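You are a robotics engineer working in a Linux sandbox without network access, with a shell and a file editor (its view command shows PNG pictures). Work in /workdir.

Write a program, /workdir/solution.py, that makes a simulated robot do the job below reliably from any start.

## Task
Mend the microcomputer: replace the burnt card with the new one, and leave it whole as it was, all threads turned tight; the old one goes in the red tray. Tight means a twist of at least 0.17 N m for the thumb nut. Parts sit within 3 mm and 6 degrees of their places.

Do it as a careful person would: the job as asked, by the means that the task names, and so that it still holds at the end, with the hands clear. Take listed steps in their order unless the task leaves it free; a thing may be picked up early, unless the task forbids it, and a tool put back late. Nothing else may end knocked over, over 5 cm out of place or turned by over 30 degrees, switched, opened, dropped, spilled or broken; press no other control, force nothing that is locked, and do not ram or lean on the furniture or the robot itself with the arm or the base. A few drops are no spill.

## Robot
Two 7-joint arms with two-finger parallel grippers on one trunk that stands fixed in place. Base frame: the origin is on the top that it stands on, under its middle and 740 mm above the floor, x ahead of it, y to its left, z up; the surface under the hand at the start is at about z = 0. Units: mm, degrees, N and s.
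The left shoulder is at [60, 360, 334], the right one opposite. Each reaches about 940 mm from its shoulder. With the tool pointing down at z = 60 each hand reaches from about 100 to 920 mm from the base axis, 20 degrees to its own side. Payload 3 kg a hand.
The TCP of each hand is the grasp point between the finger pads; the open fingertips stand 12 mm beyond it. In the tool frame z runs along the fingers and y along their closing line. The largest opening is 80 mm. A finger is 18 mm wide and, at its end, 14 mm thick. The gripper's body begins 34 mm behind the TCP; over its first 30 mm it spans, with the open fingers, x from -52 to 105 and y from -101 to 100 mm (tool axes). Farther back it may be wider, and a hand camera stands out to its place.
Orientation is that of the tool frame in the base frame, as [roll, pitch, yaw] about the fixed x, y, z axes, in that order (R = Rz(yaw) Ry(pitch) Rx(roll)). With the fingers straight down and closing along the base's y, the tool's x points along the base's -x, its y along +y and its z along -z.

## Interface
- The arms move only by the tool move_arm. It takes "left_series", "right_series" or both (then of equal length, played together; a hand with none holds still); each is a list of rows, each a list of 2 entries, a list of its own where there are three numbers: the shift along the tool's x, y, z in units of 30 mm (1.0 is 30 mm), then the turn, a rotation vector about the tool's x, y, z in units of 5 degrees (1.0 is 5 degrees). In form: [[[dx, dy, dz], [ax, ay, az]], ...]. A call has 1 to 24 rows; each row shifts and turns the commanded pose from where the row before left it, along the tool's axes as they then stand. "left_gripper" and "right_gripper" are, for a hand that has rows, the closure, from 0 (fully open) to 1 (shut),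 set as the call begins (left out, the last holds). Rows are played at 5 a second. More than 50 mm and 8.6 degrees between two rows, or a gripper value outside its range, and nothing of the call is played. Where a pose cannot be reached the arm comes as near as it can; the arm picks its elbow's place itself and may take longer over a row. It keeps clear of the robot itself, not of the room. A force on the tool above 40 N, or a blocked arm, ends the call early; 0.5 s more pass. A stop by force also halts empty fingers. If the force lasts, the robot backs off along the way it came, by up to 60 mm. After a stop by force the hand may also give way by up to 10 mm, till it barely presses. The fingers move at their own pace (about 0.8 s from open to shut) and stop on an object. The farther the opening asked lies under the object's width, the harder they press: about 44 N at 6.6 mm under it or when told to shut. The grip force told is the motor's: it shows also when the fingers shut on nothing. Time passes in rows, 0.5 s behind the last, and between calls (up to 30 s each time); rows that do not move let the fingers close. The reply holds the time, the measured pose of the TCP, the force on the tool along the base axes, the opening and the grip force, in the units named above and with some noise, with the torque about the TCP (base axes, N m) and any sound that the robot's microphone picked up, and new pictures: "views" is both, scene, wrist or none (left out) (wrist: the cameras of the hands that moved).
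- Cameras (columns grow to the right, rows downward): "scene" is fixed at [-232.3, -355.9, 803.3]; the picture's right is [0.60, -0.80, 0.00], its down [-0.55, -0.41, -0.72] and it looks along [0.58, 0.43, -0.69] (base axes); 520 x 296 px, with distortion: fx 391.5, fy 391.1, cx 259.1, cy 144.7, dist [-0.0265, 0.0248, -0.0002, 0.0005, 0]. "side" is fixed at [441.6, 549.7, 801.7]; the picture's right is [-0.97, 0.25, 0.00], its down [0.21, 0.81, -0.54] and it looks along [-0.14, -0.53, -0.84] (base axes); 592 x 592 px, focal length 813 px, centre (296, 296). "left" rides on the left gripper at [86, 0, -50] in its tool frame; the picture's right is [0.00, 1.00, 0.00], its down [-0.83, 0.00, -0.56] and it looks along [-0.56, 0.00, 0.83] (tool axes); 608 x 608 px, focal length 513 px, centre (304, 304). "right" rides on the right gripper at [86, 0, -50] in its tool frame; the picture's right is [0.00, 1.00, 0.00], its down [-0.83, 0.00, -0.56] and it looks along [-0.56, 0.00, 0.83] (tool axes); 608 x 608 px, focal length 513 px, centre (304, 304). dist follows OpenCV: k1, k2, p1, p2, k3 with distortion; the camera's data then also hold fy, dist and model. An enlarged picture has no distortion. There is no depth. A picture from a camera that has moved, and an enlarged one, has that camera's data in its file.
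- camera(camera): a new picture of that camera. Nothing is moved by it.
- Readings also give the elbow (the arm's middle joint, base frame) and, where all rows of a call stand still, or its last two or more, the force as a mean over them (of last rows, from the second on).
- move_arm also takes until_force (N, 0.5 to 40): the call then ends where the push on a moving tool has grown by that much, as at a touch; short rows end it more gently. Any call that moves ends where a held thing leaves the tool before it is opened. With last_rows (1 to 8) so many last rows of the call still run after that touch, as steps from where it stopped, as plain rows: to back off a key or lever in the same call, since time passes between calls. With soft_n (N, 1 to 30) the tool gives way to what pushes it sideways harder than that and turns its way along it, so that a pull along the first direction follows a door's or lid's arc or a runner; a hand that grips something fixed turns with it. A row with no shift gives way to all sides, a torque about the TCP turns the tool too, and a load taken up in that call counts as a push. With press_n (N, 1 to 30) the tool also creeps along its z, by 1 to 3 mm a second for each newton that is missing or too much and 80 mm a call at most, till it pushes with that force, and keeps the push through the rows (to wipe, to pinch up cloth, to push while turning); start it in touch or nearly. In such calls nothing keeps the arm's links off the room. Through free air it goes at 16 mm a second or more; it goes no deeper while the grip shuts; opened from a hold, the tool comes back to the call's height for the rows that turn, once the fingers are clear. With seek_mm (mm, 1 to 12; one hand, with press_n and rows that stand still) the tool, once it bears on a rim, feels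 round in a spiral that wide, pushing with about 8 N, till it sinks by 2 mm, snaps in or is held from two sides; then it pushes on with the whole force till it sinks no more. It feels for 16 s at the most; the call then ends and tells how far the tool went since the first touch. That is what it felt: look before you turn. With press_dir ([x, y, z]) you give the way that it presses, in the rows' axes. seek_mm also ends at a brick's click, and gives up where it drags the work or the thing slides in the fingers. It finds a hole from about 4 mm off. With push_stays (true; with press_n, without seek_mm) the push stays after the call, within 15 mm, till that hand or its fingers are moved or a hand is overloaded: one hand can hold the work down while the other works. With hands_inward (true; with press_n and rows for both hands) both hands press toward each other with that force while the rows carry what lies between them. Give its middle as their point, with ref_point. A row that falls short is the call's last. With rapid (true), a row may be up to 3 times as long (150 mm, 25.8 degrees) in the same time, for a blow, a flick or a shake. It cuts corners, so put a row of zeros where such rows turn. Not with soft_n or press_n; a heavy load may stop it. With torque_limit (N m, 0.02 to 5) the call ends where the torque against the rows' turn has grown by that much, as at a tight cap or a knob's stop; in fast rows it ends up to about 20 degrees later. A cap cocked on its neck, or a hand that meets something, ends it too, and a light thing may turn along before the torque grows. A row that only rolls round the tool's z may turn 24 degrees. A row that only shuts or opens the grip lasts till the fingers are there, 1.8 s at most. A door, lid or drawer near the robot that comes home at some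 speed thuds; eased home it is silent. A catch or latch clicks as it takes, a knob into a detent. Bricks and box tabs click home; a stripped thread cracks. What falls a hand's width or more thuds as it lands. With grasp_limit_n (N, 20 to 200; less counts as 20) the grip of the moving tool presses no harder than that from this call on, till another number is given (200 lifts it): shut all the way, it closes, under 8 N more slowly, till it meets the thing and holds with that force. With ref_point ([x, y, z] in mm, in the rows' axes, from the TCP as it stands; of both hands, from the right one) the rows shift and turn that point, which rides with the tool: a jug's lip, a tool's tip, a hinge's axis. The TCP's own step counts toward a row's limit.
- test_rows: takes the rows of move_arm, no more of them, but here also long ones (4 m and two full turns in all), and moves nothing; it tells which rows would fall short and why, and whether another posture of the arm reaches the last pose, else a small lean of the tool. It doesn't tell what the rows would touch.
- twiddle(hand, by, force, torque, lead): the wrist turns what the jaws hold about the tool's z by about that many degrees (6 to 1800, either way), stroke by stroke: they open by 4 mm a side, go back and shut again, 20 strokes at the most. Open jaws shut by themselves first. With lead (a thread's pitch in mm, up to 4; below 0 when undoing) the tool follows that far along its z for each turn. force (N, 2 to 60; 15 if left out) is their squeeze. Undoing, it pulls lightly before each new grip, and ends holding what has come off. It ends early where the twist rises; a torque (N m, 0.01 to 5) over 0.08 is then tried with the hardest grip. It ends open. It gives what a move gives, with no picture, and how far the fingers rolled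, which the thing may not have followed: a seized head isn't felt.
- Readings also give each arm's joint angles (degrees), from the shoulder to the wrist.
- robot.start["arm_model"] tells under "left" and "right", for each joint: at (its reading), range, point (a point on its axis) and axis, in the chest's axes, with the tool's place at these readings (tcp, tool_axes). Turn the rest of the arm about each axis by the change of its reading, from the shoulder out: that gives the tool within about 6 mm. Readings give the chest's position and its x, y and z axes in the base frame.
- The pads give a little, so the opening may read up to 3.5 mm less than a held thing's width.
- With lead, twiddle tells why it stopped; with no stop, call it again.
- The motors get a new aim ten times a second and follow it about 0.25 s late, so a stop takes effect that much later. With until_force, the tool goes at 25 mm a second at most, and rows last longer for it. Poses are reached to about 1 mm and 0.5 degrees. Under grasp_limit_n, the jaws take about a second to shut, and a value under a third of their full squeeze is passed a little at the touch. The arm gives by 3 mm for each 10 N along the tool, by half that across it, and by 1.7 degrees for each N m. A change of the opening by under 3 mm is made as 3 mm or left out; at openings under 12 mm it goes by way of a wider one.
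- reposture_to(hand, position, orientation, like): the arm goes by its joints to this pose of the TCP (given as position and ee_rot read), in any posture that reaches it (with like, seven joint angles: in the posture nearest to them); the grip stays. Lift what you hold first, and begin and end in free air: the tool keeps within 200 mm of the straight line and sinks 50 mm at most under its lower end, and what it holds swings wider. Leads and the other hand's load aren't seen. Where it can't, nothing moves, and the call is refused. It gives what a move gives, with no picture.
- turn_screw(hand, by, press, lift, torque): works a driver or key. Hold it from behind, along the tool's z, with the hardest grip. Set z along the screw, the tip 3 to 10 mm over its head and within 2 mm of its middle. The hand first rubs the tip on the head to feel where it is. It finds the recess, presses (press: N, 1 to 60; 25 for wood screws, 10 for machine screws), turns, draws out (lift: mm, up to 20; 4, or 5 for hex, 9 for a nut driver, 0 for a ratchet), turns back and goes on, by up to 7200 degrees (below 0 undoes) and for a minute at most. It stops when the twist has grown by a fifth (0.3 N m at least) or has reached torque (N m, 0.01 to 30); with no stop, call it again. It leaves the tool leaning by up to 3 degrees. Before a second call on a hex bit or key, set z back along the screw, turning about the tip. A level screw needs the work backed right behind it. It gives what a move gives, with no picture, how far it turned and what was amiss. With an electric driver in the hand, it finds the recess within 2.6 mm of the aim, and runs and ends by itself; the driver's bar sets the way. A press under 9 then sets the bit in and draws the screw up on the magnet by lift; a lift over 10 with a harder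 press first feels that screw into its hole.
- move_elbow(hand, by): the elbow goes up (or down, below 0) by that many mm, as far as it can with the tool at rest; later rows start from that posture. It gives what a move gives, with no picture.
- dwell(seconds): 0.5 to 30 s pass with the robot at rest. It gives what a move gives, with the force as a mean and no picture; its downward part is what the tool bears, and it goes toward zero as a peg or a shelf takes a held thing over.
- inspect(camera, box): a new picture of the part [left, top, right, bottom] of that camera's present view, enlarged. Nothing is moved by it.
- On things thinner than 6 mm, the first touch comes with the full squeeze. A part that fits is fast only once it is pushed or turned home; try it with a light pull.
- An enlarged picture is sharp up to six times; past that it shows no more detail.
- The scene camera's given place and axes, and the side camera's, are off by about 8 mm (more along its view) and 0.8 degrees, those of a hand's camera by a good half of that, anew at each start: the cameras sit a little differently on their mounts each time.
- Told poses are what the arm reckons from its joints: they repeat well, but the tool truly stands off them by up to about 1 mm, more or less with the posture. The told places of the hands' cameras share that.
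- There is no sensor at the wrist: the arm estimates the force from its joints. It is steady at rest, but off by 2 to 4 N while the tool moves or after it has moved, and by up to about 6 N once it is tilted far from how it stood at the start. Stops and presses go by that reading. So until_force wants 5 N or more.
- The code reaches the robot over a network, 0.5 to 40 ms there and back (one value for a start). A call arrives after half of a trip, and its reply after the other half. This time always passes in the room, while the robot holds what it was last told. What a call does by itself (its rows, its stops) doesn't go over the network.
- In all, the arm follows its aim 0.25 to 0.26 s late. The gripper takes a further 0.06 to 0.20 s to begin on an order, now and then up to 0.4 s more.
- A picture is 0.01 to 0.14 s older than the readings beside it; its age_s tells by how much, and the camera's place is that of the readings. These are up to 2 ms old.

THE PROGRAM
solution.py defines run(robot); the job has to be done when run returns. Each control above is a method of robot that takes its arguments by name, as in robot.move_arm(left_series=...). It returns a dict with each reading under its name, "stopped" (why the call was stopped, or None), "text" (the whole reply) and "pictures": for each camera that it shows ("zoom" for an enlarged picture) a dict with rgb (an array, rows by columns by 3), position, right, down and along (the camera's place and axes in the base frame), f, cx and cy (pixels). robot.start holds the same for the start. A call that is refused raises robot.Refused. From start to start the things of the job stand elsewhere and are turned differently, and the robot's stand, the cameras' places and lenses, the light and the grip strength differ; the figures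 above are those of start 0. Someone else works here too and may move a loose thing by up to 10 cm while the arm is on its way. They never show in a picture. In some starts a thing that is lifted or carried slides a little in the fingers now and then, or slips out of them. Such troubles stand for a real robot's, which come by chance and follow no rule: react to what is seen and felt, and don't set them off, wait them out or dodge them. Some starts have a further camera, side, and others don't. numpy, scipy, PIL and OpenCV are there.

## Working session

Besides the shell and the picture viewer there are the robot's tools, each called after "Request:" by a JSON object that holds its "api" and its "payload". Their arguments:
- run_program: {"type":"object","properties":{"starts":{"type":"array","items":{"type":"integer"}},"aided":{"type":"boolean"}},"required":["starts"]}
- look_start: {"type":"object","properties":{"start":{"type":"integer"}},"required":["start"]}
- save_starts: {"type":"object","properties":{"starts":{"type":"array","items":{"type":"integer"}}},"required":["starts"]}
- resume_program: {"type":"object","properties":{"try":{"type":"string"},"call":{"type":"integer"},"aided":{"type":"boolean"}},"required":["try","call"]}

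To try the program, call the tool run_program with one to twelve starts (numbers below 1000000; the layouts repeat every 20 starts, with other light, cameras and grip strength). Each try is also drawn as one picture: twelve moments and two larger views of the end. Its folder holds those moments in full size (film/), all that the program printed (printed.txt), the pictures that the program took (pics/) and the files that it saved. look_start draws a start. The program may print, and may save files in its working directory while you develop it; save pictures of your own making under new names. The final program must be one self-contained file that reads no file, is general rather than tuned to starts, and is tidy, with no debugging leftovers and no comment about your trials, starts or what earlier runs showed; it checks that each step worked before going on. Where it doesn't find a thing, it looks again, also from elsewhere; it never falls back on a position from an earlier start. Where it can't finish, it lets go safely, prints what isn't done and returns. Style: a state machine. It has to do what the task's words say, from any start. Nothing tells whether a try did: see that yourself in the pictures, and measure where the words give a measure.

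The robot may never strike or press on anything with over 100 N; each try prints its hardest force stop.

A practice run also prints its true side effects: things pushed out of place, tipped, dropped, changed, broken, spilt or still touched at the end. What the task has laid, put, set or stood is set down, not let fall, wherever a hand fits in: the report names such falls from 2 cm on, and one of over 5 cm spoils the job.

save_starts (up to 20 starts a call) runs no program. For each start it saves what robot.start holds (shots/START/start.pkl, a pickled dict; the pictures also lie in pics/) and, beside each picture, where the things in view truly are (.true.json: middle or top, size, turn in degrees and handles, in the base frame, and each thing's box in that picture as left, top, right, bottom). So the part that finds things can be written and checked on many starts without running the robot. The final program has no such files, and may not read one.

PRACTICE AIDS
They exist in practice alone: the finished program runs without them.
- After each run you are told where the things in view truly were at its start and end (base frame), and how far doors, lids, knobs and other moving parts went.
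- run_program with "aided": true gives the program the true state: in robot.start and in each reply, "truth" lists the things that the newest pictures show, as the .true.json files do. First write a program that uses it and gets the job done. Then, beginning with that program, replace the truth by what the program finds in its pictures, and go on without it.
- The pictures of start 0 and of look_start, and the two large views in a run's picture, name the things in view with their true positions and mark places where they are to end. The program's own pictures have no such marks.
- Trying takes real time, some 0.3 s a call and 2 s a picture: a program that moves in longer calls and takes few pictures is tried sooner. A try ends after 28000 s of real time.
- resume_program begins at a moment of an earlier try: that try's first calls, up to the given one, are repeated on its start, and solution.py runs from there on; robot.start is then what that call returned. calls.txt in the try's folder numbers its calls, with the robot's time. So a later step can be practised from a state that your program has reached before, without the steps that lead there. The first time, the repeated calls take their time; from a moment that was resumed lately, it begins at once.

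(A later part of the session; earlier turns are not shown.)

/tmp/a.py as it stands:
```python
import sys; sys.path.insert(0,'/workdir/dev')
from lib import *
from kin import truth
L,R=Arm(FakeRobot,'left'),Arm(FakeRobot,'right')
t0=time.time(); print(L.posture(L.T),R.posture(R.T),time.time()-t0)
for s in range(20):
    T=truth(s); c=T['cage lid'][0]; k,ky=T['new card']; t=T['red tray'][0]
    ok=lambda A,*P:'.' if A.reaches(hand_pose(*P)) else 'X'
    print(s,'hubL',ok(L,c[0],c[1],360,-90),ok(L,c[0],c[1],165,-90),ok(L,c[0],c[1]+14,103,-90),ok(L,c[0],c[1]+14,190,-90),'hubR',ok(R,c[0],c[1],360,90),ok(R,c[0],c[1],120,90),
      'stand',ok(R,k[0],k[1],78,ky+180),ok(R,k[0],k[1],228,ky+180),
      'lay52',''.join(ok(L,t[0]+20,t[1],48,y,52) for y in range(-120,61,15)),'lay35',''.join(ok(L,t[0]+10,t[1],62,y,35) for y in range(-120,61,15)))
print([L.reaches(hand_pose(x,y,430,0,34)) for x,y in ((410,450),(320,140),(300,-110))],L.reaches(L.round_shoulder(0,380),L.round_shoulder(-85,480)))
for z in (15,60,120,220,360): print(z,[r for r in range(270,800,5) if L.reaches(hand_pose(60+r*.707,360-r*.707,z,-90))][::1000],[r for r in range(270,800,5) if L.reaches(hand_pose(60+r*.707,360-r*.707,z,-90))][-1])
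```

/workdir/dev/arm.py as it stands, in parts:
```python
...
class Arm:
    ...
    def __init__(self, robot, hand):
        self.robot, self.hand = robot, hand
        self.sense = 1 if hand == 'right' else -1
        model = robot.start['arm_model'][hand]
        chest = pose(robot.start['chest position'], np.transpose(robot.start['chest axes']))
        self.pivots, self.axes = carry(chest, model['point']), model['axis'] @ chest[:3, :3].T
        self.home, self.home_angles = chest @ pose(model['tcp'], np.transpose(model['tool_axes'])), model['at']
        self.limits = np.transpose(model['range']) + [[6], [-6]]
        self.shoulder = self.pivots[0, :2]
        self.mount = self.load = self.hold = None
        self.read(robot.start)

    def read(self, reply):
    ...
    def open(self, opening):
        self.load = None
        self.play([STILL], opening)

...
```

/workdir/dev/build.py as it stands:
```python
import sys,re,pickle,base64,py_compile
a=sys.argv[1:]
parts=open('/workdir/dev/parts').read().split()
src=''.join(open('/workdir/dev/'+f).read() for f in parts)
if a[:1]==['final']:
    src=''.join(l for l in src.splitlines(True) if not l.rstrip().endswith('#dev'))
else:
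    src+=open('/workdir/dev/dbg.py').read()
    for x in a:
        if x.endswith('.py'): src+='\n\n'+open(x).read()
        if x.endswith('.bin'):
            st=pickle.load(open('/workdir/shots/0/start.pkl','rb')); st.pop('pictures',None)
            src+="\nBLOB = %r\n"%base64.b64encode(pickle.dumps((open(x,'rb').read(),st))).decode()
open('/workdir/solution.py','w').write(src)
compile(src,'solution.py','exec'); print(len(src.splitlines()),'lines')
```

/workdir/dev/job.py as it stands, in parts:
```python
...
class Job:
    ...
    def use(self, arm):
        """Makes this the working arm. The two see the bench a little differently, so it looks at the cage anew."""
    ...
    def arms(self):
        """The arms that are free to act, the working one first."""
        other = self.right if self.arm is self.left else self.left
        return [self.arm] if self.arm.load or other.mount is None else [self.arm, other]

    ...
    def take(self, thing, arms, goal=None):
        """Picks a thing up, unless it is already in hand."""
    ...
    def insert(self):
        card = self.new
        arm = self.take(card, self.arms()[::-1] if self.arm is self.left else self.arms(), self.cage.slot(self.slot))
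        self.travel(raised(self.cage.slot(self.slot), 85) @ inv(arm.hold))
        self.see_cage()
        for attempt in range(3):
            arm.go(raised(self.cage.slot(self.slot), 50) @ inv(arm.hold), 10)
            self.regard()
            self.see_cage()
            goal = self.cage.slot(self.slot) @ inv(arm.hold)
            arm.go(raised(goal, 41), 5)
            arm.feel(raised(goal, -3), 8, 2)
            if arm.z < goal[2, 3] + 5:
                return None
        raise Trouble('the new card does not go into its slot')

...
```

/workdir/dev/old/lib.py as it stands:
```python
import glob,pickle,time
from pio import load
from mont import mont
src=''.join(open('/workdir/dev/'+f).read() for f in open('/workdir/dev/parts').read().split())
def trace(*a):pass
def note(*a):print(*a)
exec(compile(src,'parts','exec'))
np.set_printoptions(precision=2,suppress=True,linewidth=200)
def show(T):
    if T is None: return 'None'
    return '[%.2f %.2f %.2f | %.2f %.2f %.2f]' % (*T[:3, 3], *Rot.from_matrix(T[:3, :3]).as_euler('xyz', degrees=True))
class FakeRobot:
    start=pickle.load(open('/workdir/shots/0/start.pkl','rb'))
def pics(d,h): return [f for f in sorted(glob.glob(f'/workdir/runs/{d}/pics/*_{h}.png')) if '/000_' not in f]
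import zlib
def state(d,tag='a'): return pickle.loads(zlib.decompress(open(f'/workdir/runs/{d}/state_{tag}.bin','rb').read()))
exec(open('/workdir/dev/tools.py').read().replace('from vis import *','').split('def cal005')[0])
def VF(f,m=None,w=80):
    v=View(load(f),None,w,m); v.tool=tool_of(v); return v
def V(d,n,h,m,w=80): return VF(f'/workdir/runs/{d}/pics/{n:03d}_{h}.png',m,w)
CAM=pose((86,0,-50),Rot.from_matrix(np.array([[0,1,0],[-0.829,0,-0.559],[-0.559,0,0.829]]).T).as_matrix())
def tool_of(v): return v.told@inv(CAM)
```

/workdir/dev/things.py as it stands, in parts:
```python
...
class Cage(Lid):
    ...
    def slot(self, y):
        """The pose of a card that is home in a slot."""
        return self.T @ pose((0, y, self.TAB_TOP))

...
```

```bash
cd /workdir/dev && sed -i "s/self.limits = np.transpose(model\['range'\]) + \[\[6\], \[-6\]\]/self.limits = np.transpose(model['range'])/" arm.py && python /tmp/a.py | tail -9; grep -h "q\[" ../runs/009_start38/log.txt | tail -12 | cut -c1-170
```

```text
17 hubL . . . . hubR . . stand . . lay52 ...........XX lay35 ...........XX
18 hubL . . . . hubR . . stand . . lay52 ...........XX lay35 ...........XX
19 hubL . . . . hubR . . stand . . lay52 ..........XXX lay35 ..........XXX
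[True, True, True] True
15 [280] 760
60 [285] 760
120 [300] 760
220 [280] 760
360 [280] 760
  #178 t276.2 L go<all<guarded p[229.8 105.9 160.1] y-90.7 F[0.0, 0.8, 1.2] T[-0.02, -0.13, 0.23] w51.9 g0 q[55, -22, 0, 172, 1, 30, -35] 
  #180 t277.0 L go<all<guarded p[230.5 104.5 125.1] y-90.2 F[-0.9, 1.3, -0.1] T[0.0, -0.2, 0.09] w51.9 g0 q[54, -14, 1, 172, 0, 21, -34] 
  #182 t278.3 L go<all<guarded p[230.6 105.0 108.7] y-89.7 F[-0.5, -0.1, 0.1] T[0.0, -0.16, 0.12] w51.9 g0 q[55, -9, 1, 172, 1, 16, -34] 
  #183 t280.5 L feel<all<guarded p[230.4 105.3 101.8] y-89.7 F[-1.4, 0.9, 1.7] T[-0.09, -0.19, 0.26] w51.7 g0 q[55, -7, 1, 172, 1, 15, -34] stopped in row 8 (left hand): 
  #185 t281.3 L go<all<guarded p[230.6 105.2 102.5] y-89.7 F[-1.7, 1.0, 1.7] T[-0.1, -0.24, 0.23] w51.9 g0 q[55, -8, 1, 172, 1, 15, -34] 
  #186 t282.7 L shut<all<guarded p[230.1 105.3 102.4] y-89.8 F[-1.3, 0.6, 1.4] T[0.02, -0.23, 0.21] w35.0 g44 q[55, -8, 1, 172, 1, 15, -34] 
  #188 t284.1 L all<guarded p[229.9 105.2 102.7] y-89.8 F[-0.9, -0.7, -5.3] T[-0.01, -0.25, 0.2] w35.0 g44 q[55, -8, 1, 172, 1, 15, -34] 
  #190 t285.5 L all<guarded p[229.9 105.2 106.5] y-89.8 F[-0.6, 0.8, -0.7] T[0.05, -0.23, 0.18] w35.0 g44 q[55, -9, 1, 172, 1, 16, -34] heard: pop
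  #192 t286.9 L all<guarded p[229.8 105.3 108.4] y-89.8 F[0.9, -0.4, 0.7] T[0.11, -0.07, 0.17] w35.0 g44 q[55, -9, 1, 172, 1, 16, -34] 
  #194 t288.2 L all<guarded p[229.9 105.4 110.1] y-89.8 F[0.0, 0.0, -1.5] T[0.08, -0.07, 0.26] w35.0 g44 q[55, -10, 1, 172, 1, 17, -34] 
  #196 t289.6 L all<guarded p[230.0 105.2 112.5] y-89.8 F[-0.1, 0.0, -1.5] T[0.16, -0.15, 0.19] w35.0 g44 q[55, -10, 1, 172, 1, 17, -34] 
  #198 t291.0 L all<guarded p[230.0 105.2 114.5] y-89.8 F[0.7, 1.5, -1.2] T[-0.03, -0.11, 0.21] w35.0 g44 q[55, -11, 1, 172, 1, 18, -34] 
```

```bash
cd /workdir/dev && python - <<'E'
s=open('job.py').read()
s=s.replace("""        arm = self.take(card, self.arms()[::-1] if self.arm is self.left else self.arms(), self.cage.slot(self.slot))
""","""        if not self.arm.load:
            self.use(self.right)
        arm = self.take(card, self.arms(), self.cage.slot(self.slot))
""")
open('job.py','w').write(s)
E
python build.py
```

```text
1514 lines
```

Request:
{"api": "run_program", "payload": {"starts": [40,41,46,58], "aided": true}}

```text
start 40: the program ran to its end; ended at 757 s after 484 calls; force stops 2, the hardest at 40 N; side effects: none; picture: runs/014_start40/film.png
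truly, at the start (base frame, mm): cage lid middle [280.0, -10.0, 115.0], turned -90.0 degrees; processor card middle [280.0, 32.0, 66.0], turned -90.0 degrees; new card middle [276.0, 155.0, 41.0], turned -83.0 degrees; program card middle [280.0, -24.0, 66.0], turned -90.0 degrees; serial card middle [280.0, -52.0, 66.0], turned -90.0 degrees; thumb nut middle [280.0, 62.0, 114.0], turned -90.0 degrees; thumb nut middle [280.0, -82.0, 114.0], turned -90.0 degrees; burnt card middle [280.0, 4.0, 66.0], turned -90.0 degrees; red tray top [260.0, -205.0, 4.0], turned 100.0 degrees; leaflet middle [511.0, 106.0, 133.0], turned -103.0 degrees; white rig board middle [423.0, -360.0, 11.0], turned -88.0 degrees; red rig board middle [333.0, -360.0, 11.0], turned -93.0 degrees; leaflet middle [640.0, -520.0, 133.0], turned -90.0 degrees; nylon spacer middle [261.0, -307.0, 8.0], turned -90.0 degrees; red tray middle [260.0, -205.0, 13.0], turned -80.0 degrees; nylon spacer middle [257.0, -350.0, 8.0], turned -90.0 degrees
truly, at the end (base frame, mm): cage lid middle [262.0, -5.0, 115.0], turned -76.0 degrees; processor card middle [251.0, 36.0, 66.0], turned -76.0 degrees; new card middle [258.0, 9.0, 66.0], turned -76.0 degrees; program card middle [265.0, -18.0, 66.0], turned -76.0 degrees; serial card middle [272.0, -45.0, 66.0], turned -76.0 degrees; thumb nut middle [245.0, 51.0, 117.0], turned -36.0 degrees; thumb nut middle [279.0, -74.0, 114.0], turned -33.0 degrees; burnt card middle [272.0, -217.0, 9.0], turned -60.0 degrees; red tray top [261.0, -205.0, 4.0], turned 100.0 degrees; black cartridge middle [270.0, -976.0, 9.0], turned -84.0 degrees
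put the left nut aside: the left thumb nut slipped out of the fingers
lay the burnt card in the tray: the burnt card did not come down on the floor of the tray
start the left nut: the fingers missed the left thumb nut
start the left nut: the right hand did not get where it was sent
start the left nut: the left thumb nut has not caught the thread
start the left nut: the left thumb nut has not caught the thread
tighten the left nut: the right hand did not get where it was sent
tighten the left nut: something was in the way of the right hand
tighten the left nut: something was in the way of the right hand
tighten the left nut: something was in the way of the right hand
tighten the left nut: something was in the way of the right hand
tighten the left nut: something was in the way of the right hand
Not done: tighten the left nut; take the hands away

start 41: the program ran to its end; ended at 406 s after 227 calls; force stops 0; side effects: none; picture: runs/014_start41/film.png
truly, at the start (base frame, mm): cage lid middle [180.0, 40.0, 115.0], turned -90.0 degrees; processor card middle [180.0, 82.0, 66.0], turned -90.0 degrees; new card middle [89.0, 186.0, 41.0], turned -96.0 degrees; program card middle [180.0, 26.0, 66.0], turned -90.0 degrees; serial card middle [180.0, -2.0, 66.0], turned -90.0 degrees; thumb nut middle [180.0, 112.0, 114.0], turned -90.0 degrees; thumb nut middle [180.0, -32.0, 114.0], turned -90.0 degrees; burnt card middle [180.0, 54.0, 66.0], turned -90.0 degrees; red tray top [114.0, -157.0, 4.0], turned 69.0 degrees; leaflet middle [444.0, 163.0, 133.0], turned -86.0 degrees; leaflet middle [540.0, -470.0, 133.0], turned -90.0 degrees; white rig board middle [323.0, -310.0, 11.0], turned -88.0 degrees; red rig board middle [233.0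, -310.0, 11.0], turned -93.0 degrees
truly, at the end (base frame, mm): cage lid middle [446.0, 508.0, 13.0], turned 45.0 degrees; processor card middle [179.0, 82.0, 66.0], turned -90.0 degrees; new card middle [89.0, 186.0, 41.0], turned -96.0 degrees; program card middle [180.0, 26.0, 66.0], turned -90.0 degrees; serial card middle [180.0, -2.0, 66.0], turned -90.0 degrees; thumb nut middle [275.0, 207.0, 9.0], turned 106.0 degrees; thumb nut middle [265.0, -91.0, 9.0], turned -125.0 degrees; burnt card middle [264.0, -180.0, 5.0], turned 90.0 degrees; red tray top [114.0, -157.0, 4.0], turned 69.0 degrees; teal t-shirt middle [205.0, 740.0, 24.0], its own corners (two of the hem, then the upper outer ends) [[221.0, 731.0, 28.0], [13.0, 774.0, 2.0], [135.0, 842.0, 1.0], [216.0, 838.0, 69.0]], the middle of its top edge [137.0, 893.0, 24.0], 21% lying open; black cartridge middle [170.0, -926.0, 9.0], turned -84.0 degrees; pink chip case middle [167.0, -1004.0, 10.0], turned -95.0 degrees
lay the burnt card in the tray: the burnt card did not come down on the floor of the tray
lay the burnt card in the tray: the left hand did not get where it was sent
lay the burnt card in the tray: the left hand did not get where it was sent
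lay the burnt card in the tray: the left hand did not get where it was sent
lay the burnt card in the tray: the left hand did not get where it was sent
lay the burnt card in the tray: the left hand did not get where it was sent
Not done: lay the burnt card in the tray; put the new card in its slot; press the new card home; put the lid on; start the right nut; tighten the right nut; start the left nut; tighten the left nut; take the hands away

start 46: the program ran to its end; ended at 542 s after 353 calls; force stops 0; side effects: cage stand tipped; cage nut is still touched; picture: runs/014_start46/film.png
truly, at the start (base frame, mm): cage lid middle [280.0, -10.0, 115.0], turned -90.0 degrees; new card middle [157.0, 144.0, 41.0], turned -77.0 degrees; program card middle [280.0, -24.0, 66.0], turned -90.0 degrees; serial card middle [280.0, -52.0, 66.0], turned -90.0 degrees; thumb nut middle [280.0, 62.0, 114.0], turned -90.0 degrees; thumb nut middle [280.0, -82.0, 114.0], turned -90.0 degrees; burnt card middle [280.0, 4.0, 66.0], turned -90.0 degrees; white rig board middle [423.0, -360.0, 11.0], turned -88.0 degrees; leaflet middle [602.0, -50.0, 133.0], turned -102.0 degrees; red rig board middle [333.0, -360.0, 11.0], turned -93.0 degrees; red tray middle [324.0, -213.0, 13.0], turned -89.0 degrees; leaflet middle [640.0, -520.0, 133.0], turned -90.0 degrees; nylon spacer middle [261.0, -307.0, 8.0], turned -90.0 degrees; nylon spacer middle [257.0, -350.0, 8.0], turned -90.0 degrees; nylon spacer middle [261.0, -393.0, 8.0], turned -90.0 degrees; rig base middle [355.0, -520.0, 48.0], turned -90.0 degrees
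truly, at the end (base frame, mm): cage lid middle [294.0, -26.0, 115.0], turned -100.0 degrees; new card middle [293.0, -4.0, 60.0], turned -111.0 degrees; thumb nut middle [359.0, 160.0, 9.0], turned -173.0 degrees; thumb nut middle [101.0, 837.0, 402.0], turned -150.0 degrees; burnt card middle [330.0, -226.0, 9.0], turned -76.0 degrees; black cartridge middle [270.0, -976.0, 9.0], turned -84.0 degrees
put the right nut aside: the right thumb nut slipped out of the fingers
put the new card in its slot: the new card slipped out of the fingers
put the new card in its slot: the cage has been moved
put the new card in its slot: the new card does not go into its slot
start the right nut: the left hand did not get where it was sent
start the right nut: the left hand did not get where it was sent
start the right nut: the left hand did not get where it was sent
start the right nut: the left hand did not get where it was sent
start the right nut: the right thumb nut has not caught the thread
start the right nut: the right thumb nut has not caught the thread
Not done: start the right nut; tighten the right nut; start the left nut; tighten the left nut; take the hands away

start 58: the program ran to its end; ended at 694 s after 403 calls; force stops 0; side effects: cage base was pushed out of place; cage nut is still touched; picture: runs/014_start58/film.png
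truly, at the start (base frame, mm): cage lid middle [230.0, 90.0, 115.0], turned -90.0 degrees; processor card middle [230.0, 132.0, 66.0], turned -90.0 degrees; new card middle [102.0, 117.0, 41.0], turned -128.0 degrees; program card middle [230.0, 76.0, 66.0], turned -90.0 degrees; serial card middle [230.0, 48.0, 66.0], turned -90.0 degrees; thumb nut middle [230.0, 162.0, 114.0], turned -90.0 degrees; thumb nut middle [230.0, 18.0, 114.0], turned -90.0 degrees; burnt card middle [230.0, 104.0, 66.0], turned -90.0 degrees; red tray top [263.0, -102.0, 4.0], turned 118.0 degrees; leaflet middle [515.0, 185.0, 133.0], turned -85.0 degrees; white rig board middle [373.0, -260.0, 11.0], turned -88.0 degrees; leaflet middle [590.0, -420.0, 133.0], turned -90.0 degrees; red tray middle [263.0, -102.0, 13.0], turned -62.0 degrees
truly, at the end (base frame, mm): cage lid middle [419.0, -3.0, 115.0], turned -170.0 degrees; processor card middle [461.0, 3.0, 66.0], turned -170.0 degrees; new card middle [433.0, -1.0, 66.0], turned -170.0 degrees; program card middle [406.0, -6.0, 66.0], turned -170.0 degrees; serial card middle [378.0, -11.0, 66.0], turned -170.0 degrees; thumb nut middle [103.0, -846.0, 397.0], turned 41.0 degrees; thumb nut middle [348.0, -16.0, 114.0], turned 112.0 degrees; burnt card middle [272.0, -118.0, 9.0], turned -59.0 degrees; red tray top [263.0, -103.0, 4.0], turned 118.0 degrees; teal t-shirt middle [255.0, 790.0, 24.0], its own corners (two of the hem, then the upper outer ends) [[271.0, 781.0, 28.0], [63.0, 824.0, 2.0], [185.0, 892.0, 1.0], [266.0, 888.0, 69.0]], the middle of its top edge [187.0, 943.0, 24.0], 21% lying open; black cartridge middle [220.0, -876.0, 9.0], turned -84.0 degrees; pink chip case middle [217.0, -954.0, 10.0], turned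 -95.0 degrees; white kit box left side middle [108.0, -1032.0, 2.0], turned to 0.0 degrees (shut 90.0, open 0.0)
truly, parts that move: white kit box left side turns from 90 (shut) to 0 (open) degrees: 0 at the start, 0 to 0 on the way, 0 at the end
put the lid on: the lid slipped out of the fingers
start the left nut: the left thumb nut slipped out of the fingers
start the left nut: something was in the way of the right hand
start the left nut: the right hand did not get where it was sent
start the left nut: something was in the way of the right hand
start the left nut: the right hand did not get where it was sent
start the left nut: the right hand did not get where it was sent
Not done: start the left nut; tighten the left nut; take the hands away
```

```bash
cd /workdir/dev; cat > lg.sh <<'E'
#!/bin/bash
# lg.sh run from to [width]  : compact log between call numbers
awk -v a=${2:-0} -v b=${3:-99999} '{ if (match($0,/^  #[0-9]+/)) n=substr($0,4,RLENGTH-3)+0; if (n>=a && n<=b) print }' /workdir/runs/$1/log.txt | grep -v ' picture ' | sed -e 's/ q\[[^]]*\]//' -e 's/stopped in row [0-9]* ([a-z]* hand): //' -e 's/the force on the tool changed by as much as was asked[^|]*/TOUCH/' -e 's/the torque grew by the amount asked[^|]*/TORQUE/' -e 's/stops so far: [0-9]*, the hardest at [0-9]* N//' -e 's/^ *//' -e 's/\.00\b//g' | cut -c1-${4:-150}
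E
./lg.sh 014_start40 0 260 | grep -v 'grip_on_stud\|roll_to<undo\|open<undo\|go<travel\|swing<\|rise<travel'
```

```text
#0 t0.0 L __init__<__init__<develop p[666.3 189.6 283.9] y0.0 F[0.0, 0.0, 0.0] T0.0 w79.9 
#0 t0.0 R __init__<__init__<develop p[499.8 -255.7 364.1] y0.0 F[0.0, 0.0, 0.0] T0.0 w79.9 
STATE survey call 0
#1 t1.4 L go<rise<survey p[665.8 189.5 400.4] y-0.0 F[0.1, -0.8, 1.2] T-0.05 w79.9 
#2 t2.3 R go<rise<survey p[499.2 -256.1 399.7] y0.0 F[-1.0, -0.6, 0.2] T-0.17 w79.9 
#13 t19.9 L roll_to<calibrate<survey p[282.4 -10.1 219.9] y0.5 F[0.1, 0.2, 0.9] T0.11 w79.9 
#15 t22.0 L roll_to<calibrate<survey p[282.1 -9.6 219.6] y-181.1 F[-0.2, -0.8, -0.4] T0.06 w79.9 
#17 t23.4 L roll_to<calibrate<survey p[282.6 -9.4 219.8] y-88.9 F[0.5, -0.1, 0.4] T0.02 w79.9 
mount [-1.84 -1.15 6.55 | 0.21 -0.23 -0.12]
leaflet 0.81 [416 124 0 | 0 0 -12]
TRUE lid [280.2  -9.6 115.5] err [0.2 0.4 0.5] yaw -0.1/-90.0 tilt 0.0/0
TRUE cage [280.2  -9.6  58. ] err [ 0.2  0.4 -0. ] yaw -0.1/-90.0 tilt 0.0/0
TRUE right thumb nut [280.1 -81.6 113.5] err [ 0.1  0.4 -0.5] yaw -0.1/-90.0 tilt 0.0/0
TRUE left thumb nut [280.3  62.4 113.5] err [ 0.3  0.4 -0.5] yaw -0.1/-90.0 tilt 0.0/0
survey red tray 0.85 [260.42 -204.45 0 | 0 0 15]
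TRUE red tray [ 260.4 -204.5    4. ] err [0.4 0.5 0. ] yaw 15.0/100.0 tilt 0.0/None
survey new card 0.77 [276.06 151.11 76 | 0 0 8]
TRUE new card [276.1 151.1  41. ] err [ 0.1 -3.9  0. ] yaw 8.0/-83.0 tilt 0.0/1
STATE undo the right nut call 18
refit cage [280.34 -9.89 105 | 0 0 -0.05] share 0.83 [0.04]
TRUE lid [280.3  -9.9 115.5] err [0.3 0.1 0.5] yaw -0.0/-90.0 tilt 0.0/0
TRUE cage [280.3  -9.9  58. ] err [ 0.3  0.1 -0. ] yaw -0.0/-90.0 tilt 0.0/0
TRUE right thumb nut [280.3 -81.9 113.5] err [ 0.3  0.1 -0.5] yaw -0.0/-90.0 tilt 0.0/0
#47 t74.2 L feel<undo p[281.0 -82.2 124.7] y31.5 F[-0.3, -0.9, 0.5] T-0.01 w24.1 TOUCH
#53 t84.9 L feel<undo p[280.2 -82.3 125.9] y31.6 F[-0.3, -2.2, -0.5] T0.0 w24.4 TOUCH
#59 t94.9 L feel<undo p[280.7 -82.2 125.3] y31.7 F[-0.1, -1.0, 0.3] T0.04 w23.8 TOUCH
#65 t105.4 L feel<undo p[281.0 -82.2 131.3] y31.3 F[-1.5, -1.2, 0.3] T-0.07 w22.8 
#66 t106.5 L go<undo p[280.9 -81.9 143.7] y31.3 F[-1.6, -0.6, 0.6] T-0.05 w22.8 
STATE put the right nut aside call 66
spot [144 -92 15.38 | 180 0 180]
#68 t113.1 L feel<descend<travel p[144.4 -92.3 46.3] y0.0 F[-1.6, -0.5, 1.3] T0.09 w22.8 
refit right thumb nut [143.97 -91.44 47.92 | 0.03 0.14 -31.65] share 0 [0.67]
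refit right thumb nut [140.97 -91.44 47.93 | 0.03 0.14 -31.65] share 0 [0.67]
refit right thumb nut [146.97 -91.44 47.91 | 0.03 0.14 -31.65] share 0 [0.64]
refit right thumb nut [144.17 -91.44 47.96 | -3.65 6.09 -31.85] share 0 [0.64]
refit right thumb nut [143.78 -91.44 47.86 | 3.72 -5.82 -31.83] share 0 [0.69]
refit right thumb nut [139.24 -90.23 47.23 | -3.96 -2.47 -31.56] share 0.48 [0.69]
refit right thumb nut [149.97 -91.44 47.90 | 0.03 0.14 -31.65] share 0 [0.57]
refit right thumb nut [147.66 -91.78 45.50 | -3.26 5.57 -31.83] share 0.88 [0.61]
hold [-3.27 0.52 0.78 | 176.84 -5.40 -148.18]
TRUE right thumb nut [146.7 -91.8  37.1] err [ 2.7  0.2 -2.9] yaw -31.8/-45.0 tilt 6.5/0
#70 t115.2 L feel<descend<lower p[144.6 -92.8 23.4] y-0.5 F[0.2, -0.2, 0.9] T0.01 w22.8 
#71 t117.4 L feel<lower<park p[143.2 -91.8 15.7] y-0.5 F[0.1, 0.0, 1.0] T0.1 w22.8 TOUCH
TRUE right thumb nut [146.5 -91.4   6.8] err [ 2.5  0.6 -2.2] yaw -32.2/-46.0 tilt 0.2/6
#72 t118.3 L open<release<park p[143.2 -91.9 15.7] y-0.0 F[0.0, -0.2, 0.6] T0.11 w35.6 
#73 t119.5 L go<release<park p[143.4 -91.5 60.7] y-0.0 F[-0.5, 1.2, -0.2] T-0.04 w35.6 
refit right thumb nut [144.76 -91.49 17.46 | -0.40 0.58 -32.21] share 0.93 [0.77]
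TRUE right thumb nut [144.7 -91.5   9. ] err [-0.3  0.5 -0. ] yaw -32.2/-45.0 tilt 0.7/0
STATE undo the left nut call 74
#82 t138.4 R roll_to<calibrate<use p[281.6 -10.1 220.2] y-0.2 F[-0.4, 1.2, 0.5] T-0.09 w79.9 
#84 t140.5 R roll_to<calibrate<use p[281.2 -10.2 219.7] y181.0 F[-0.2, 1.1, 0.5] T0.03 w79.9 
#86 t141.9 R roll_to<calibrate<use p[281.5 -10.1 219.6] y88.9 F[-0.8, -0.6, 1.9] T-0.05 w79.9 
mount [1.73 -1.02 -5.45 | -0.02 -0.35 -0.24]
refit cage [281.48 -10.37 105 | 0 0 0.43] share 0.99 [0.04]
TRUE lid [281.5 -10.4 115.5] err [ 1.5 -0.4  0.5] yaw 0.4/-90.0 tilt 0.0/0
TRUE cage [281.5 -10.4  58. ] err [ 1.5 -0.4  0. ] yaw 0.4/-90.0 tilt 0.0/0
TRUE left thumb nut [280.9  61.6 113.5] err [ 0.9 -0.4 -0.5] yaw 0.4/-90.0 tilt 0.0/0
#116 t190.8 R feel<undo p[280.7 61.3 123.4] y248.0 F[-0.4, 0.8, -0.9] T0.0 w24.4 TOUCH
#122 t200.6 R feel<undo p[280.5 62.0 125.0] y247.6 F[0.1, 0.6, 0.9] T0.01 w24.1 TOUCH
#128 t210.6 R feel<undo p[280.3 61.7 125.0] y247.2 F[0.2, 0.2, 0.2] T-0.02 w22.8 TOUCH
#134 t221.2 R feel<undo p[280.1 61.1 131.2] y247.1 F[-1.6, 1.2, -1.6] T-0.07 w22.8 
#135 t222.4 R go<undo p[279.9 61.1 143.1] y247.2 F[-1.2, 0.5, 0.3] T0.01 w22.8 
STATE put the left nut aside call 135
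spot [144 88 14.58 | 180 0 180]
TROUBLE put the left nut aside the left thumb nut slipped out of the fingers
#138 t230.8 R open<back_off p[144.7 87.7 143.9] y-0.0 F[1.3, -0.3, 1.0] T0.07 w35.6 
#139 t233.2 R feel<back_off p[145.0 87.2 188.9] y-0.1 F[-2.0, 0.3, -0.5] T-0.05 w35.6 
STATE put the left nut aside call 139
examine left thumb nut [144.8  87.7 143.9] [(np.float64(0.77), '[211.36 16.77 25 | 0 0 0]'), (np.float64(0.77), '[212.82 16.07 12 | 180 0 0]'), (np.fl
refit left thumb nut [212.64 18.01 21.89 | -1.03 0.21 -0] share 0.25 [0.77]
refit left thumb nut [213.58 17.80 8.77 | 178.88 0.30 -0] share 0.26 [0.77]
refit left thumb nut [212.67 21.20 15.34 | 48.32 0.22 -149.75] share 0.37 [0.72]
refit left thumb nut [223.09 131.45 51.37 | 48.70 0.45 -59.48] share 0.30 [0.74]
examine left thumb nut [368.    26.14  13.12] []
examine left thumb nut [279.97  -2.07 115.17] [(np.float64(0.84), '[289.50 -12.90 128.40 | 49 0 75]'), (np.float64(0.82), '[282.43 -13.85 112.40 | 49 
refit left thumb nut [288.05 -16.55 131.42 | 44.63 -0.54 74.43] share 0.30 [0.75]
refit left thumb nut [283.10 -18.42 115.19 | 55.36 -0.09 74.88] share 0.36 [0.78]
refit left thumb nut [283.83 -15.96 131.18 | -2.85 -2.22 0.06] share 0.36 [0.78]
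refit left thumb nut [278.51 -16.15 105.25 | -179.27 0.43 0] share 0.30 [0.73]
examine left thumb nut [66.11 40.59 13.12] []
examine left thumb nut [168.5   70.64  13.12] [(np.float64(0.83), '[163.13 73.31 0 | 180 0 0]'), (np.float64(0.83), '[169.70 67.34 16.40 | 49 0 45]'),
refit left thumb nut [165.13 73.79 4.42 | -174.17 4.42 0.23] share 0.51 [0.78]
refit left thumb nut [168.22 70.13 13.91 | 50.57 -0.91 43.92] share 0.55 [0.81]
refit left thumb nut [165.91 72.39 15.40 | 7.48 4.99 0.33] share 0.52 [0.77]
refit left thumb nut [171.53 72.67 10.04 | 91.88 0.05 86.74] share 0.47 [0.75]
TRUE left thumb nut [163.7  74.9   8.5] err [ 0.7 -0.1 -3.5] yaw 43.9/46.0 tilt 50.6/90
STATE put the lid aside call 167
grip left 0.3 [281.48 -10.37 120 | -180 0 90.43]
TRUE lid [281.5 -10.4 115.5] err [ 1.5 -1.4  0.5] yaw 0.4/-90.0 tilt 0.0/0
refit cage [280.08 -9.25 105 | 0 0 0.03] share 1 [0.03]
TRUE lid [280.1  -9.2 115.5] err [ 0.1 -0.2  0.5] yaw 0.0/-90.0 tilt 0.0/0
TRUE cage [280.1  -9.2  58. ] err [0.1 0.8 0. ] yaw 0.0/-90.0 tilt 0.0/0
refit lid [280.14 -9.18 105.05 | 0.03 -0 0.03] share 1 None
TRUE lid [280.1  -9.2 115.6] err [ 0.1 -0.2  0.6] yaw 0.0/-90.0 tilt 0.0/0
#177 t278.0 L go<grasp<take p[280.8 -10.3 156.7] y-89.5 F[-0.4, 0.7, 2.0] T-0.01 w35.6 
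#178 t279.9 L feel<descend<grasp p[282.0 -10.0 126.0] y-89.5 F[0.0, 0.9, 0.0] T0.08 w35.6 
#179 t281.2 L feel<grasp<take p[281.0 -10.7 120.2] y-89.5 F[0.0, 0.7, 0.6] T0.14 w35.6 
#180 t282.4 L shut<grasp<take p[280.5 -10.5 120.2] y-89.7 F[-4.0, 0.4, 1.1] T0.03 w13.9 
#181 t283.7 L go<take<park p[280.6 -10.0 131.1] y-89.8 F[-5.4, -0.3, -3.5] T-0.12 w13.9 
spot [72 -128 17.15 | 180 0 -60]
#184 t294.4 L feel<descend<travel p[71.7 -127.6 46.7] y-240.2 F[-0.5, -0.2, 0.1] T0.1 w13.9 
refit lid [72.28 -127.39 31.87 | -0.10 -0.06 -150.20] share 0.95 None
hold [0.11 -0.63 14.83 | 179.90 -0.04 90]
TRUE lid [  72.3 -127.4   42.4] err [0.3 0.6 0.4] yaw -150.2/120.0 tilt 0.1/0
#186 t296.0 L feel<descend<lower p[71.4 -127.8 22.7] y-240.3 F[1.6, 0.5, -1.4] T0.03 w13.9 
#187 t298.0 L feel<lower<park p[71.8 -128.0 17.5] y-240.3 F[1.0, -0.5, -0.7] T-0.04 w13.9 TOUCH
TRUE lid [  72.4 -127.8   13.2] err [0.4 0.2 0.2] yaw -150.3/120.0 tilt 0.1/0
#188 t298.9 L open<release<park p[71.9 -128.1 17.4] y-240.3 F[1.1, -0.5, 0.1] T-0.08 w33.7 
#189 t300.0 L go<release<park p[71.7 -127.3 62.6] y-240.3 F[1.0, 0.3, 0.2] T0.0 w33.7 
refit lid [72.58 -127.75 2.73 | 0.01 -0.05 -150.31] share 1 None
TRUE lid [  72.6 -127.7   13.2] err [0.6 0.3 0.2] yaw -150.3/120.0 tilt 0.1/0
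STATE pull the burnt card call 190
refit cage [280.38 -9.56 105 | 0 0 0.01] share 0.97 [0.8]
TRUE cage [280.4  -9.6  58. ] err [0.4 0.4 0. ] yaw 0.0/-90.0 tilt 0.0/0
slots [0.04 0.5  0.04 0.04]
TRUE burnt card [280.4   4.4  65.6] err [ 0.4  0.4 -0.4] yaw 0.0/-90.0 tilt 0.0/0
#194 t306.5 L go<pull p[280.1 5.0 142.7] y-90.2 F[0.3, 0.6, -0.2] T0.13 w51.8 
#195 t307.2 L go<grasp<pull p[280.4 4.0 135.2] y-90.2 F[-0.6, 0.1, 0.1] T0.11 w51.8 
#196 t308.9 L feel<descend<grasp p[280.2 4.5 108.9] y-90.1 F[0.9, 1.1, 1.2] T0.07 w51.8 
#197 t310.2 L feel<grasp<pull p[280.4 4.9 102.8] y-89.6 F[1.7, 0.6, 0.8] T0.13 w51.8 
#198 t311.4 L shut<grasp<pull p[280.0 4.9 102.4] y-89.6 F[-0.3, 0.3, 1.5] T0.15 w35.0 
#199 t313.1 L go<pull p[280.4 4.6 114.6] y-89.6 F[-0.5, 0.6, -0.2] T0.01 w35.0 heard: pop
#200 t315.2 L go<pull p[280.2 4.8 189.7] y-89.6 F[0.4, 1.1, 0.5] T-0.07 w35.0 
STATE lay the burnt card in the tray call 200
#203 t320.0 L feel<descend<travel p[260.5 -200.3 174.0] y-90.0 F[-0.5, -0.6, 0.3] T0.13 w35.0 
examine red tray [ 260.42 -204.45   24.  ] [(np.float64(0.92), '[261.92 -200.17 0 | 0 0 10]')]
refit red tray [260.68 -204.36 0 | 0 0 10.23] share 0.73 [0.92]
TRUE red tray [ 260.7 -204.4    4. ] err [0.7 0.6 0. ] yaw 10.2/100.0 tilt 0.0/None
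refit burnt card [258.82 -202.83 172.05 | 0.15 -0.19 59.54] share 0.84 [0.76]
hold [-1.48 0.48 1.75 | -179.85 0.09 90.16]
TRUE burnt card [ 258.8 -202.7  137.1] err [-0.2  0.3  0.1] yaw 59.5/-31.0 tilt 0.2/0
lay 59.5 [258.56 -199.70 63.53 | 180 -35 -60]
#211 t334.8 L feel<descend<travel p[259.3 -200.7 114.6] y-239.9 F[-0.8, 0.6, -0.5] T0.15 w34.6 
refit burnt card [259.81 -200.44 113.07 | 33.25 0.25 -150.22] share 0.68 [0.66]
refit burnt card [260.40 -202.26 112.26 | 36.13 -1.01 -149.81] share 0.65 [0.75]
refit burnt card [259.37 -199.11 113.37 | 34.60 -0.21 -149.89] share 0.68 [0.63]
refit burnt card [260.52 -199.26 110.07 | 43.80 -5.21 -148.47] share 0.59 [0.72]
refit burnt card [261.29 -199.91 114.14 | 27.22 -3.89 -149.35] share 0.49 [0.66]
refit burnt card [260.39 -206.81 115.87 | 31.63 1.07 -150.01] share 0.74 [0.75]
hold [5.51 2.13 2.29 | 176.83 -1.01 90.86]
TRUE burnt card [ 270.1 -222.4   86.1] err [-0.9 -2.4  8.1] yaw -150.0/120.0 tilt 31.6/34
refit red tray [261.18 -204.59 0 | 0 0 10.30] share 0.75 [0.74]
TRUE red tray [ 261.2 -204.6    4. ] err [1.2 0.4 0. ] yaw 10.3/100.0 tilt 0.0/None
#214 t337.6 L feel<descend<lower p[258.9 -199.8 69.3] y-239.9 F[0.2, 0.9, 0.6] T0.15 w34.6 
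#215 t338.9 L feel<lower<scrap p[258.6 -199.9 69.0] y-240.0 F[0.2, 0.9, 1.1] T0.16 w34.6 TOUCH
TROUBLE lay the burnt card in the tray the burnt card did not come down on the floor of the tray
#216 t341.2 L feel<back_off p[258.1 -199.7 114.2] y-239.9 F[0.1, -1.4, -0.1] T0.15 w34.6 
STATE lay the burnt card in the tray call 216
refit burnt card [259.94 -206.05 113.27 | 31.39 1.02 -149.89] share 0.75 [0.77]
hold [4.72 1.60 4.44 | 176.38 -0.89 90.66]
TRUE burnt card [ 269.5 -221.6   83.4] err [-0.5 -2.6  5.4] yaw -149.9/120.0 tilt 31.4/35
lay 63.2 [258.58 -196.98 65.35 | 180 -35 -60]
refit burnt card [260.83 -202.41 111.53 | 32.53 0.92 -149.92] share 0.74 [0.81]
hold [1.92 1.03 5.71 | 177.53 -0.88 90.63]
TRUE burnt card [ 270.7 -218.5   82. ] err [-0.3 -1.5  3. ] yaw -149.9/120.0 tilt 32.5/35
refit red tray [261.05 -204.84 0 | 0 0 10.29] share 0.78 [0.75]
TRUE red tray [ 261.  -204.8    4. ] err [ 0.   0.2 -0. ] yaw 10.3/100.0 tilt 0.0/None
#221 t344.7 L feel<descend<lower p[258.4 -196.8 72.9] y-240.2 F[-0.1, -0.3, -0.7] T0.16 w34.6 
#222 t346.6 L feel<lower<scrap p[259.0 -197.7 69.0] y-240.2 F[-0.2, -0.7, -0.3] T0.23 w34.6 TOUCH
TRUE burnt card [ 270.4 -218.6   36. ] err [-0.6 -1.6  3. ] yaw -150.2/120.0 tilt 32.8/35
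#223 t347.7 L open<release<scrap p[258.5 -197.3 68.9] y-240.2 F[0.1, -1.1, -0.3] T0.15 w51.8 
#224 t348.8 L go<release<scrap p[257.9 -197.4 114.2] y-240.2 F[0.5, -1.1, -0.1] T0.13 w51.8 
STATE lay the burnt card in the tray call 224
examine burnt card [ 261.05 -204.84   24.  ] [(np.float64(0.92), '[257.05 -187.70 12.50 | 88 0 -152]'), (np.float64(0.82), '[285.12 -188.36 8.50 | -88
refit burnt card [256.71 -185 8.17 | 91.75 1.33 -154.55] share 0.72 [0.91]
refit burnt card [287.11 -188.45 10.84 | -88.51 -5.73 -32.44] share 0.43 [0.79]
refit burnt card [266.04 -247.18 3.16 | -86.34 -0.41 151.57] share 0.44 [0.71]
refit burnt card [298.93 -238.75 3.07 | 86.33 0.85 56.75] share 0.44 [0.69]
TRUE burnt card [ 271.7 -216.6    9.2] err [-0.3  0.4  0.2] yaw -154.6/-60.0 tilt 91.8/90
STATE put the new card in its slot call 228
refit cage [280.83 -9.77 105 | 0 0 0.48] share 0.94 [0.75]
TRUE cage [280.8  -9.8  58. ] err [0.8 0.2 0. ] yaw 0.5/-90.0 tilt 0.0/0
examine new card [276.06 151.11  68.  ] [(np.float64(0.78), '[279.58 153.71 70 | 0 0 8]'), (np.float64(0.74), '[273.25 151.29 78 | 0 0 8]'), (np.float
refit new card [276.95 154.11 75.31 | 0.35 0.41 7.48] share 0.91 [0.68]
refit new card [276.91 154.07 75.41 | 0.40 0.38 7.50] share 0.93 [0.68]
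refit new card [275.43 167.77 53.03 | -88.91 -1.36 3.92] share 0.21 [0.69]
refit new card [275.04 167.79 49.70 | -89.43 4.62 3.65] share 0.19 [0.7]
TRUE new card [276.7 154.3  40.3] err [ 0.7 -0.7 -0.7] yaw 7.5/-83.0 tilt 0.5/1
grip right 13.3 [276.97 154.10 77.71 | 179.59 0.35 -82.52]
TRUE new card [276.7 154.3  40.3] err [ 0.7 -0.7 -0.7] yaw 7.5/-83.0 tilt 0.5/1
refit new card [276.97 153.82 74.83 | 2.88 -0.13 7.29] share 0.96 [0.86]
TRUE new card [276.8 155.6  39.9] err [ 0.8  0.6 -1.1] yaw 7.3/-83.0 tilt 2.9/1
#242 t376.3 R go<grasp<take p[277.0 154.0 114.6] y97.0 F[-1.2, 0.4, 0.9] T0.11 w51.8 
#243 t378.2 R feel<descend<grasp p[276.6 153.2 82.2] y97.5 F[-0.2, -0.4, 3.2] T0.13 w51.8 
#244 t379.5 R feel<grasp<take p[276.6 153.5 77.6] y97.0 F[0.1, 0.2, 0.7] T0.18 w51.8 
#245 t380.6 R shut<grasp<take p[276.4 153.8 78.4] y97.0 F[-1.1, -0.5, 2.9] T0.14 w35.0 
#246 t382.0 R go<take<insert p[277.0 153.2 90.1] y97.0 F[0.2, 0.0, 0.3] T-0.02 w35.0 
#249 t386.3 R feel<descend<travel p[280.4 5.0 189.8] y90.2 F[-1.3, -0.2, 1.8] T0.22 w35.0 
refit cage [280.92 -10.05 105 | 0 0 0.45] share 0.90 [0.69]
TRUE cage [280.9 -10.1  58. ] err [ 0.9 -0.1  0. ] yaw 0.5/-90.0 tilt 0.0/0
#251 t387.8 R go<insert p[280.4 4.1 154.7] y90.3 F[-1.5, 0.5, 1.4] T0.21 w35.0 
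refit new card [281.02 5.05 150.73 | -2.51 0.47 0.84] share 0.91 [0.86]
hold [-1.13 -0.65 3.92 | -179.81 -0.05 -90.57]
TRUE new card [280.8   3.5 115.8] err [ 0.8  0.5 -1.2] yaw 0.8/-90.0 tilt 2.6/2
refit cage [280.68 -10.12 105 | 0 0 0.50] share 0.95 [0.72]
TRUE cage [280.7 -10.1  58. ] err [ 0.7 -0.1  0. ] yaw 0.5/-90.0 tilt 0.0/0
#254 t388.9 R go<insert p[279.9 2.5 145.3] y89.9 F[-1.0, 0.6, 1.0] T0.14 w35.0 
#255 t393.8 R feel<insert p[280.1 3.2 105.0] y89.9 F[-0.4, 0.7, 2.5] T0.05 w35.0 TOUCH
STATE press the new card home call 255
#256 t396.4 R seat p[280.1 3.4 103.8] y90.0 F[-7.2, -4.7, 29.2] T0.08 w35.0 heard: snap
#257 t397.9 R feel<seat p[279.9 3.2 103.8] y90.1 F[-3.8, 2.1, 4.2] T0.05 w35.0 
TRUE new card [280.7   4.5  64.9] err [ 0.7  0.5 -1.1] yaw 0.7/-90.0 tilt 0.3/0
#258 t399.2 R open<release<seat p[279.9 3.2 103.7] y90.1 F[-0.8, 0.5, 1.2] T0.04 w52.1 
#259 t400.3 R go<release<seat p[280.2 2.2 147.5] y90.1 F[0.6, 0.5, -0.9] T-0.02 w52.1 
refit cage [280.79 -10.10 105 | 0 0 0.50] share 0.95 [0.84]
TRUE cage [280.8 -10.1  58. ] err [ 0.8 -0.1  0. ] yaw 0.5/-90.0 tilt 0.0/0
seated [0 -0.55 0.64 | 0 -0.13 -0] 0.9838709677419355
TRUE new card [280.8   3.3  66.2] err [ 0.8 -0.7  0.2] yaw 0.5/-90.0 tilt 0.1/0
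STATE put the lid on call 260
grip left 5.1 [72.59 -127.74 17.73 | 179.95 -0.01 -60.31]
TRUE lid [  72.6 -127.7   13.2] err [0.6 0.3 0.2] yaw -150.3/120.0 tilt 0.1/0
```

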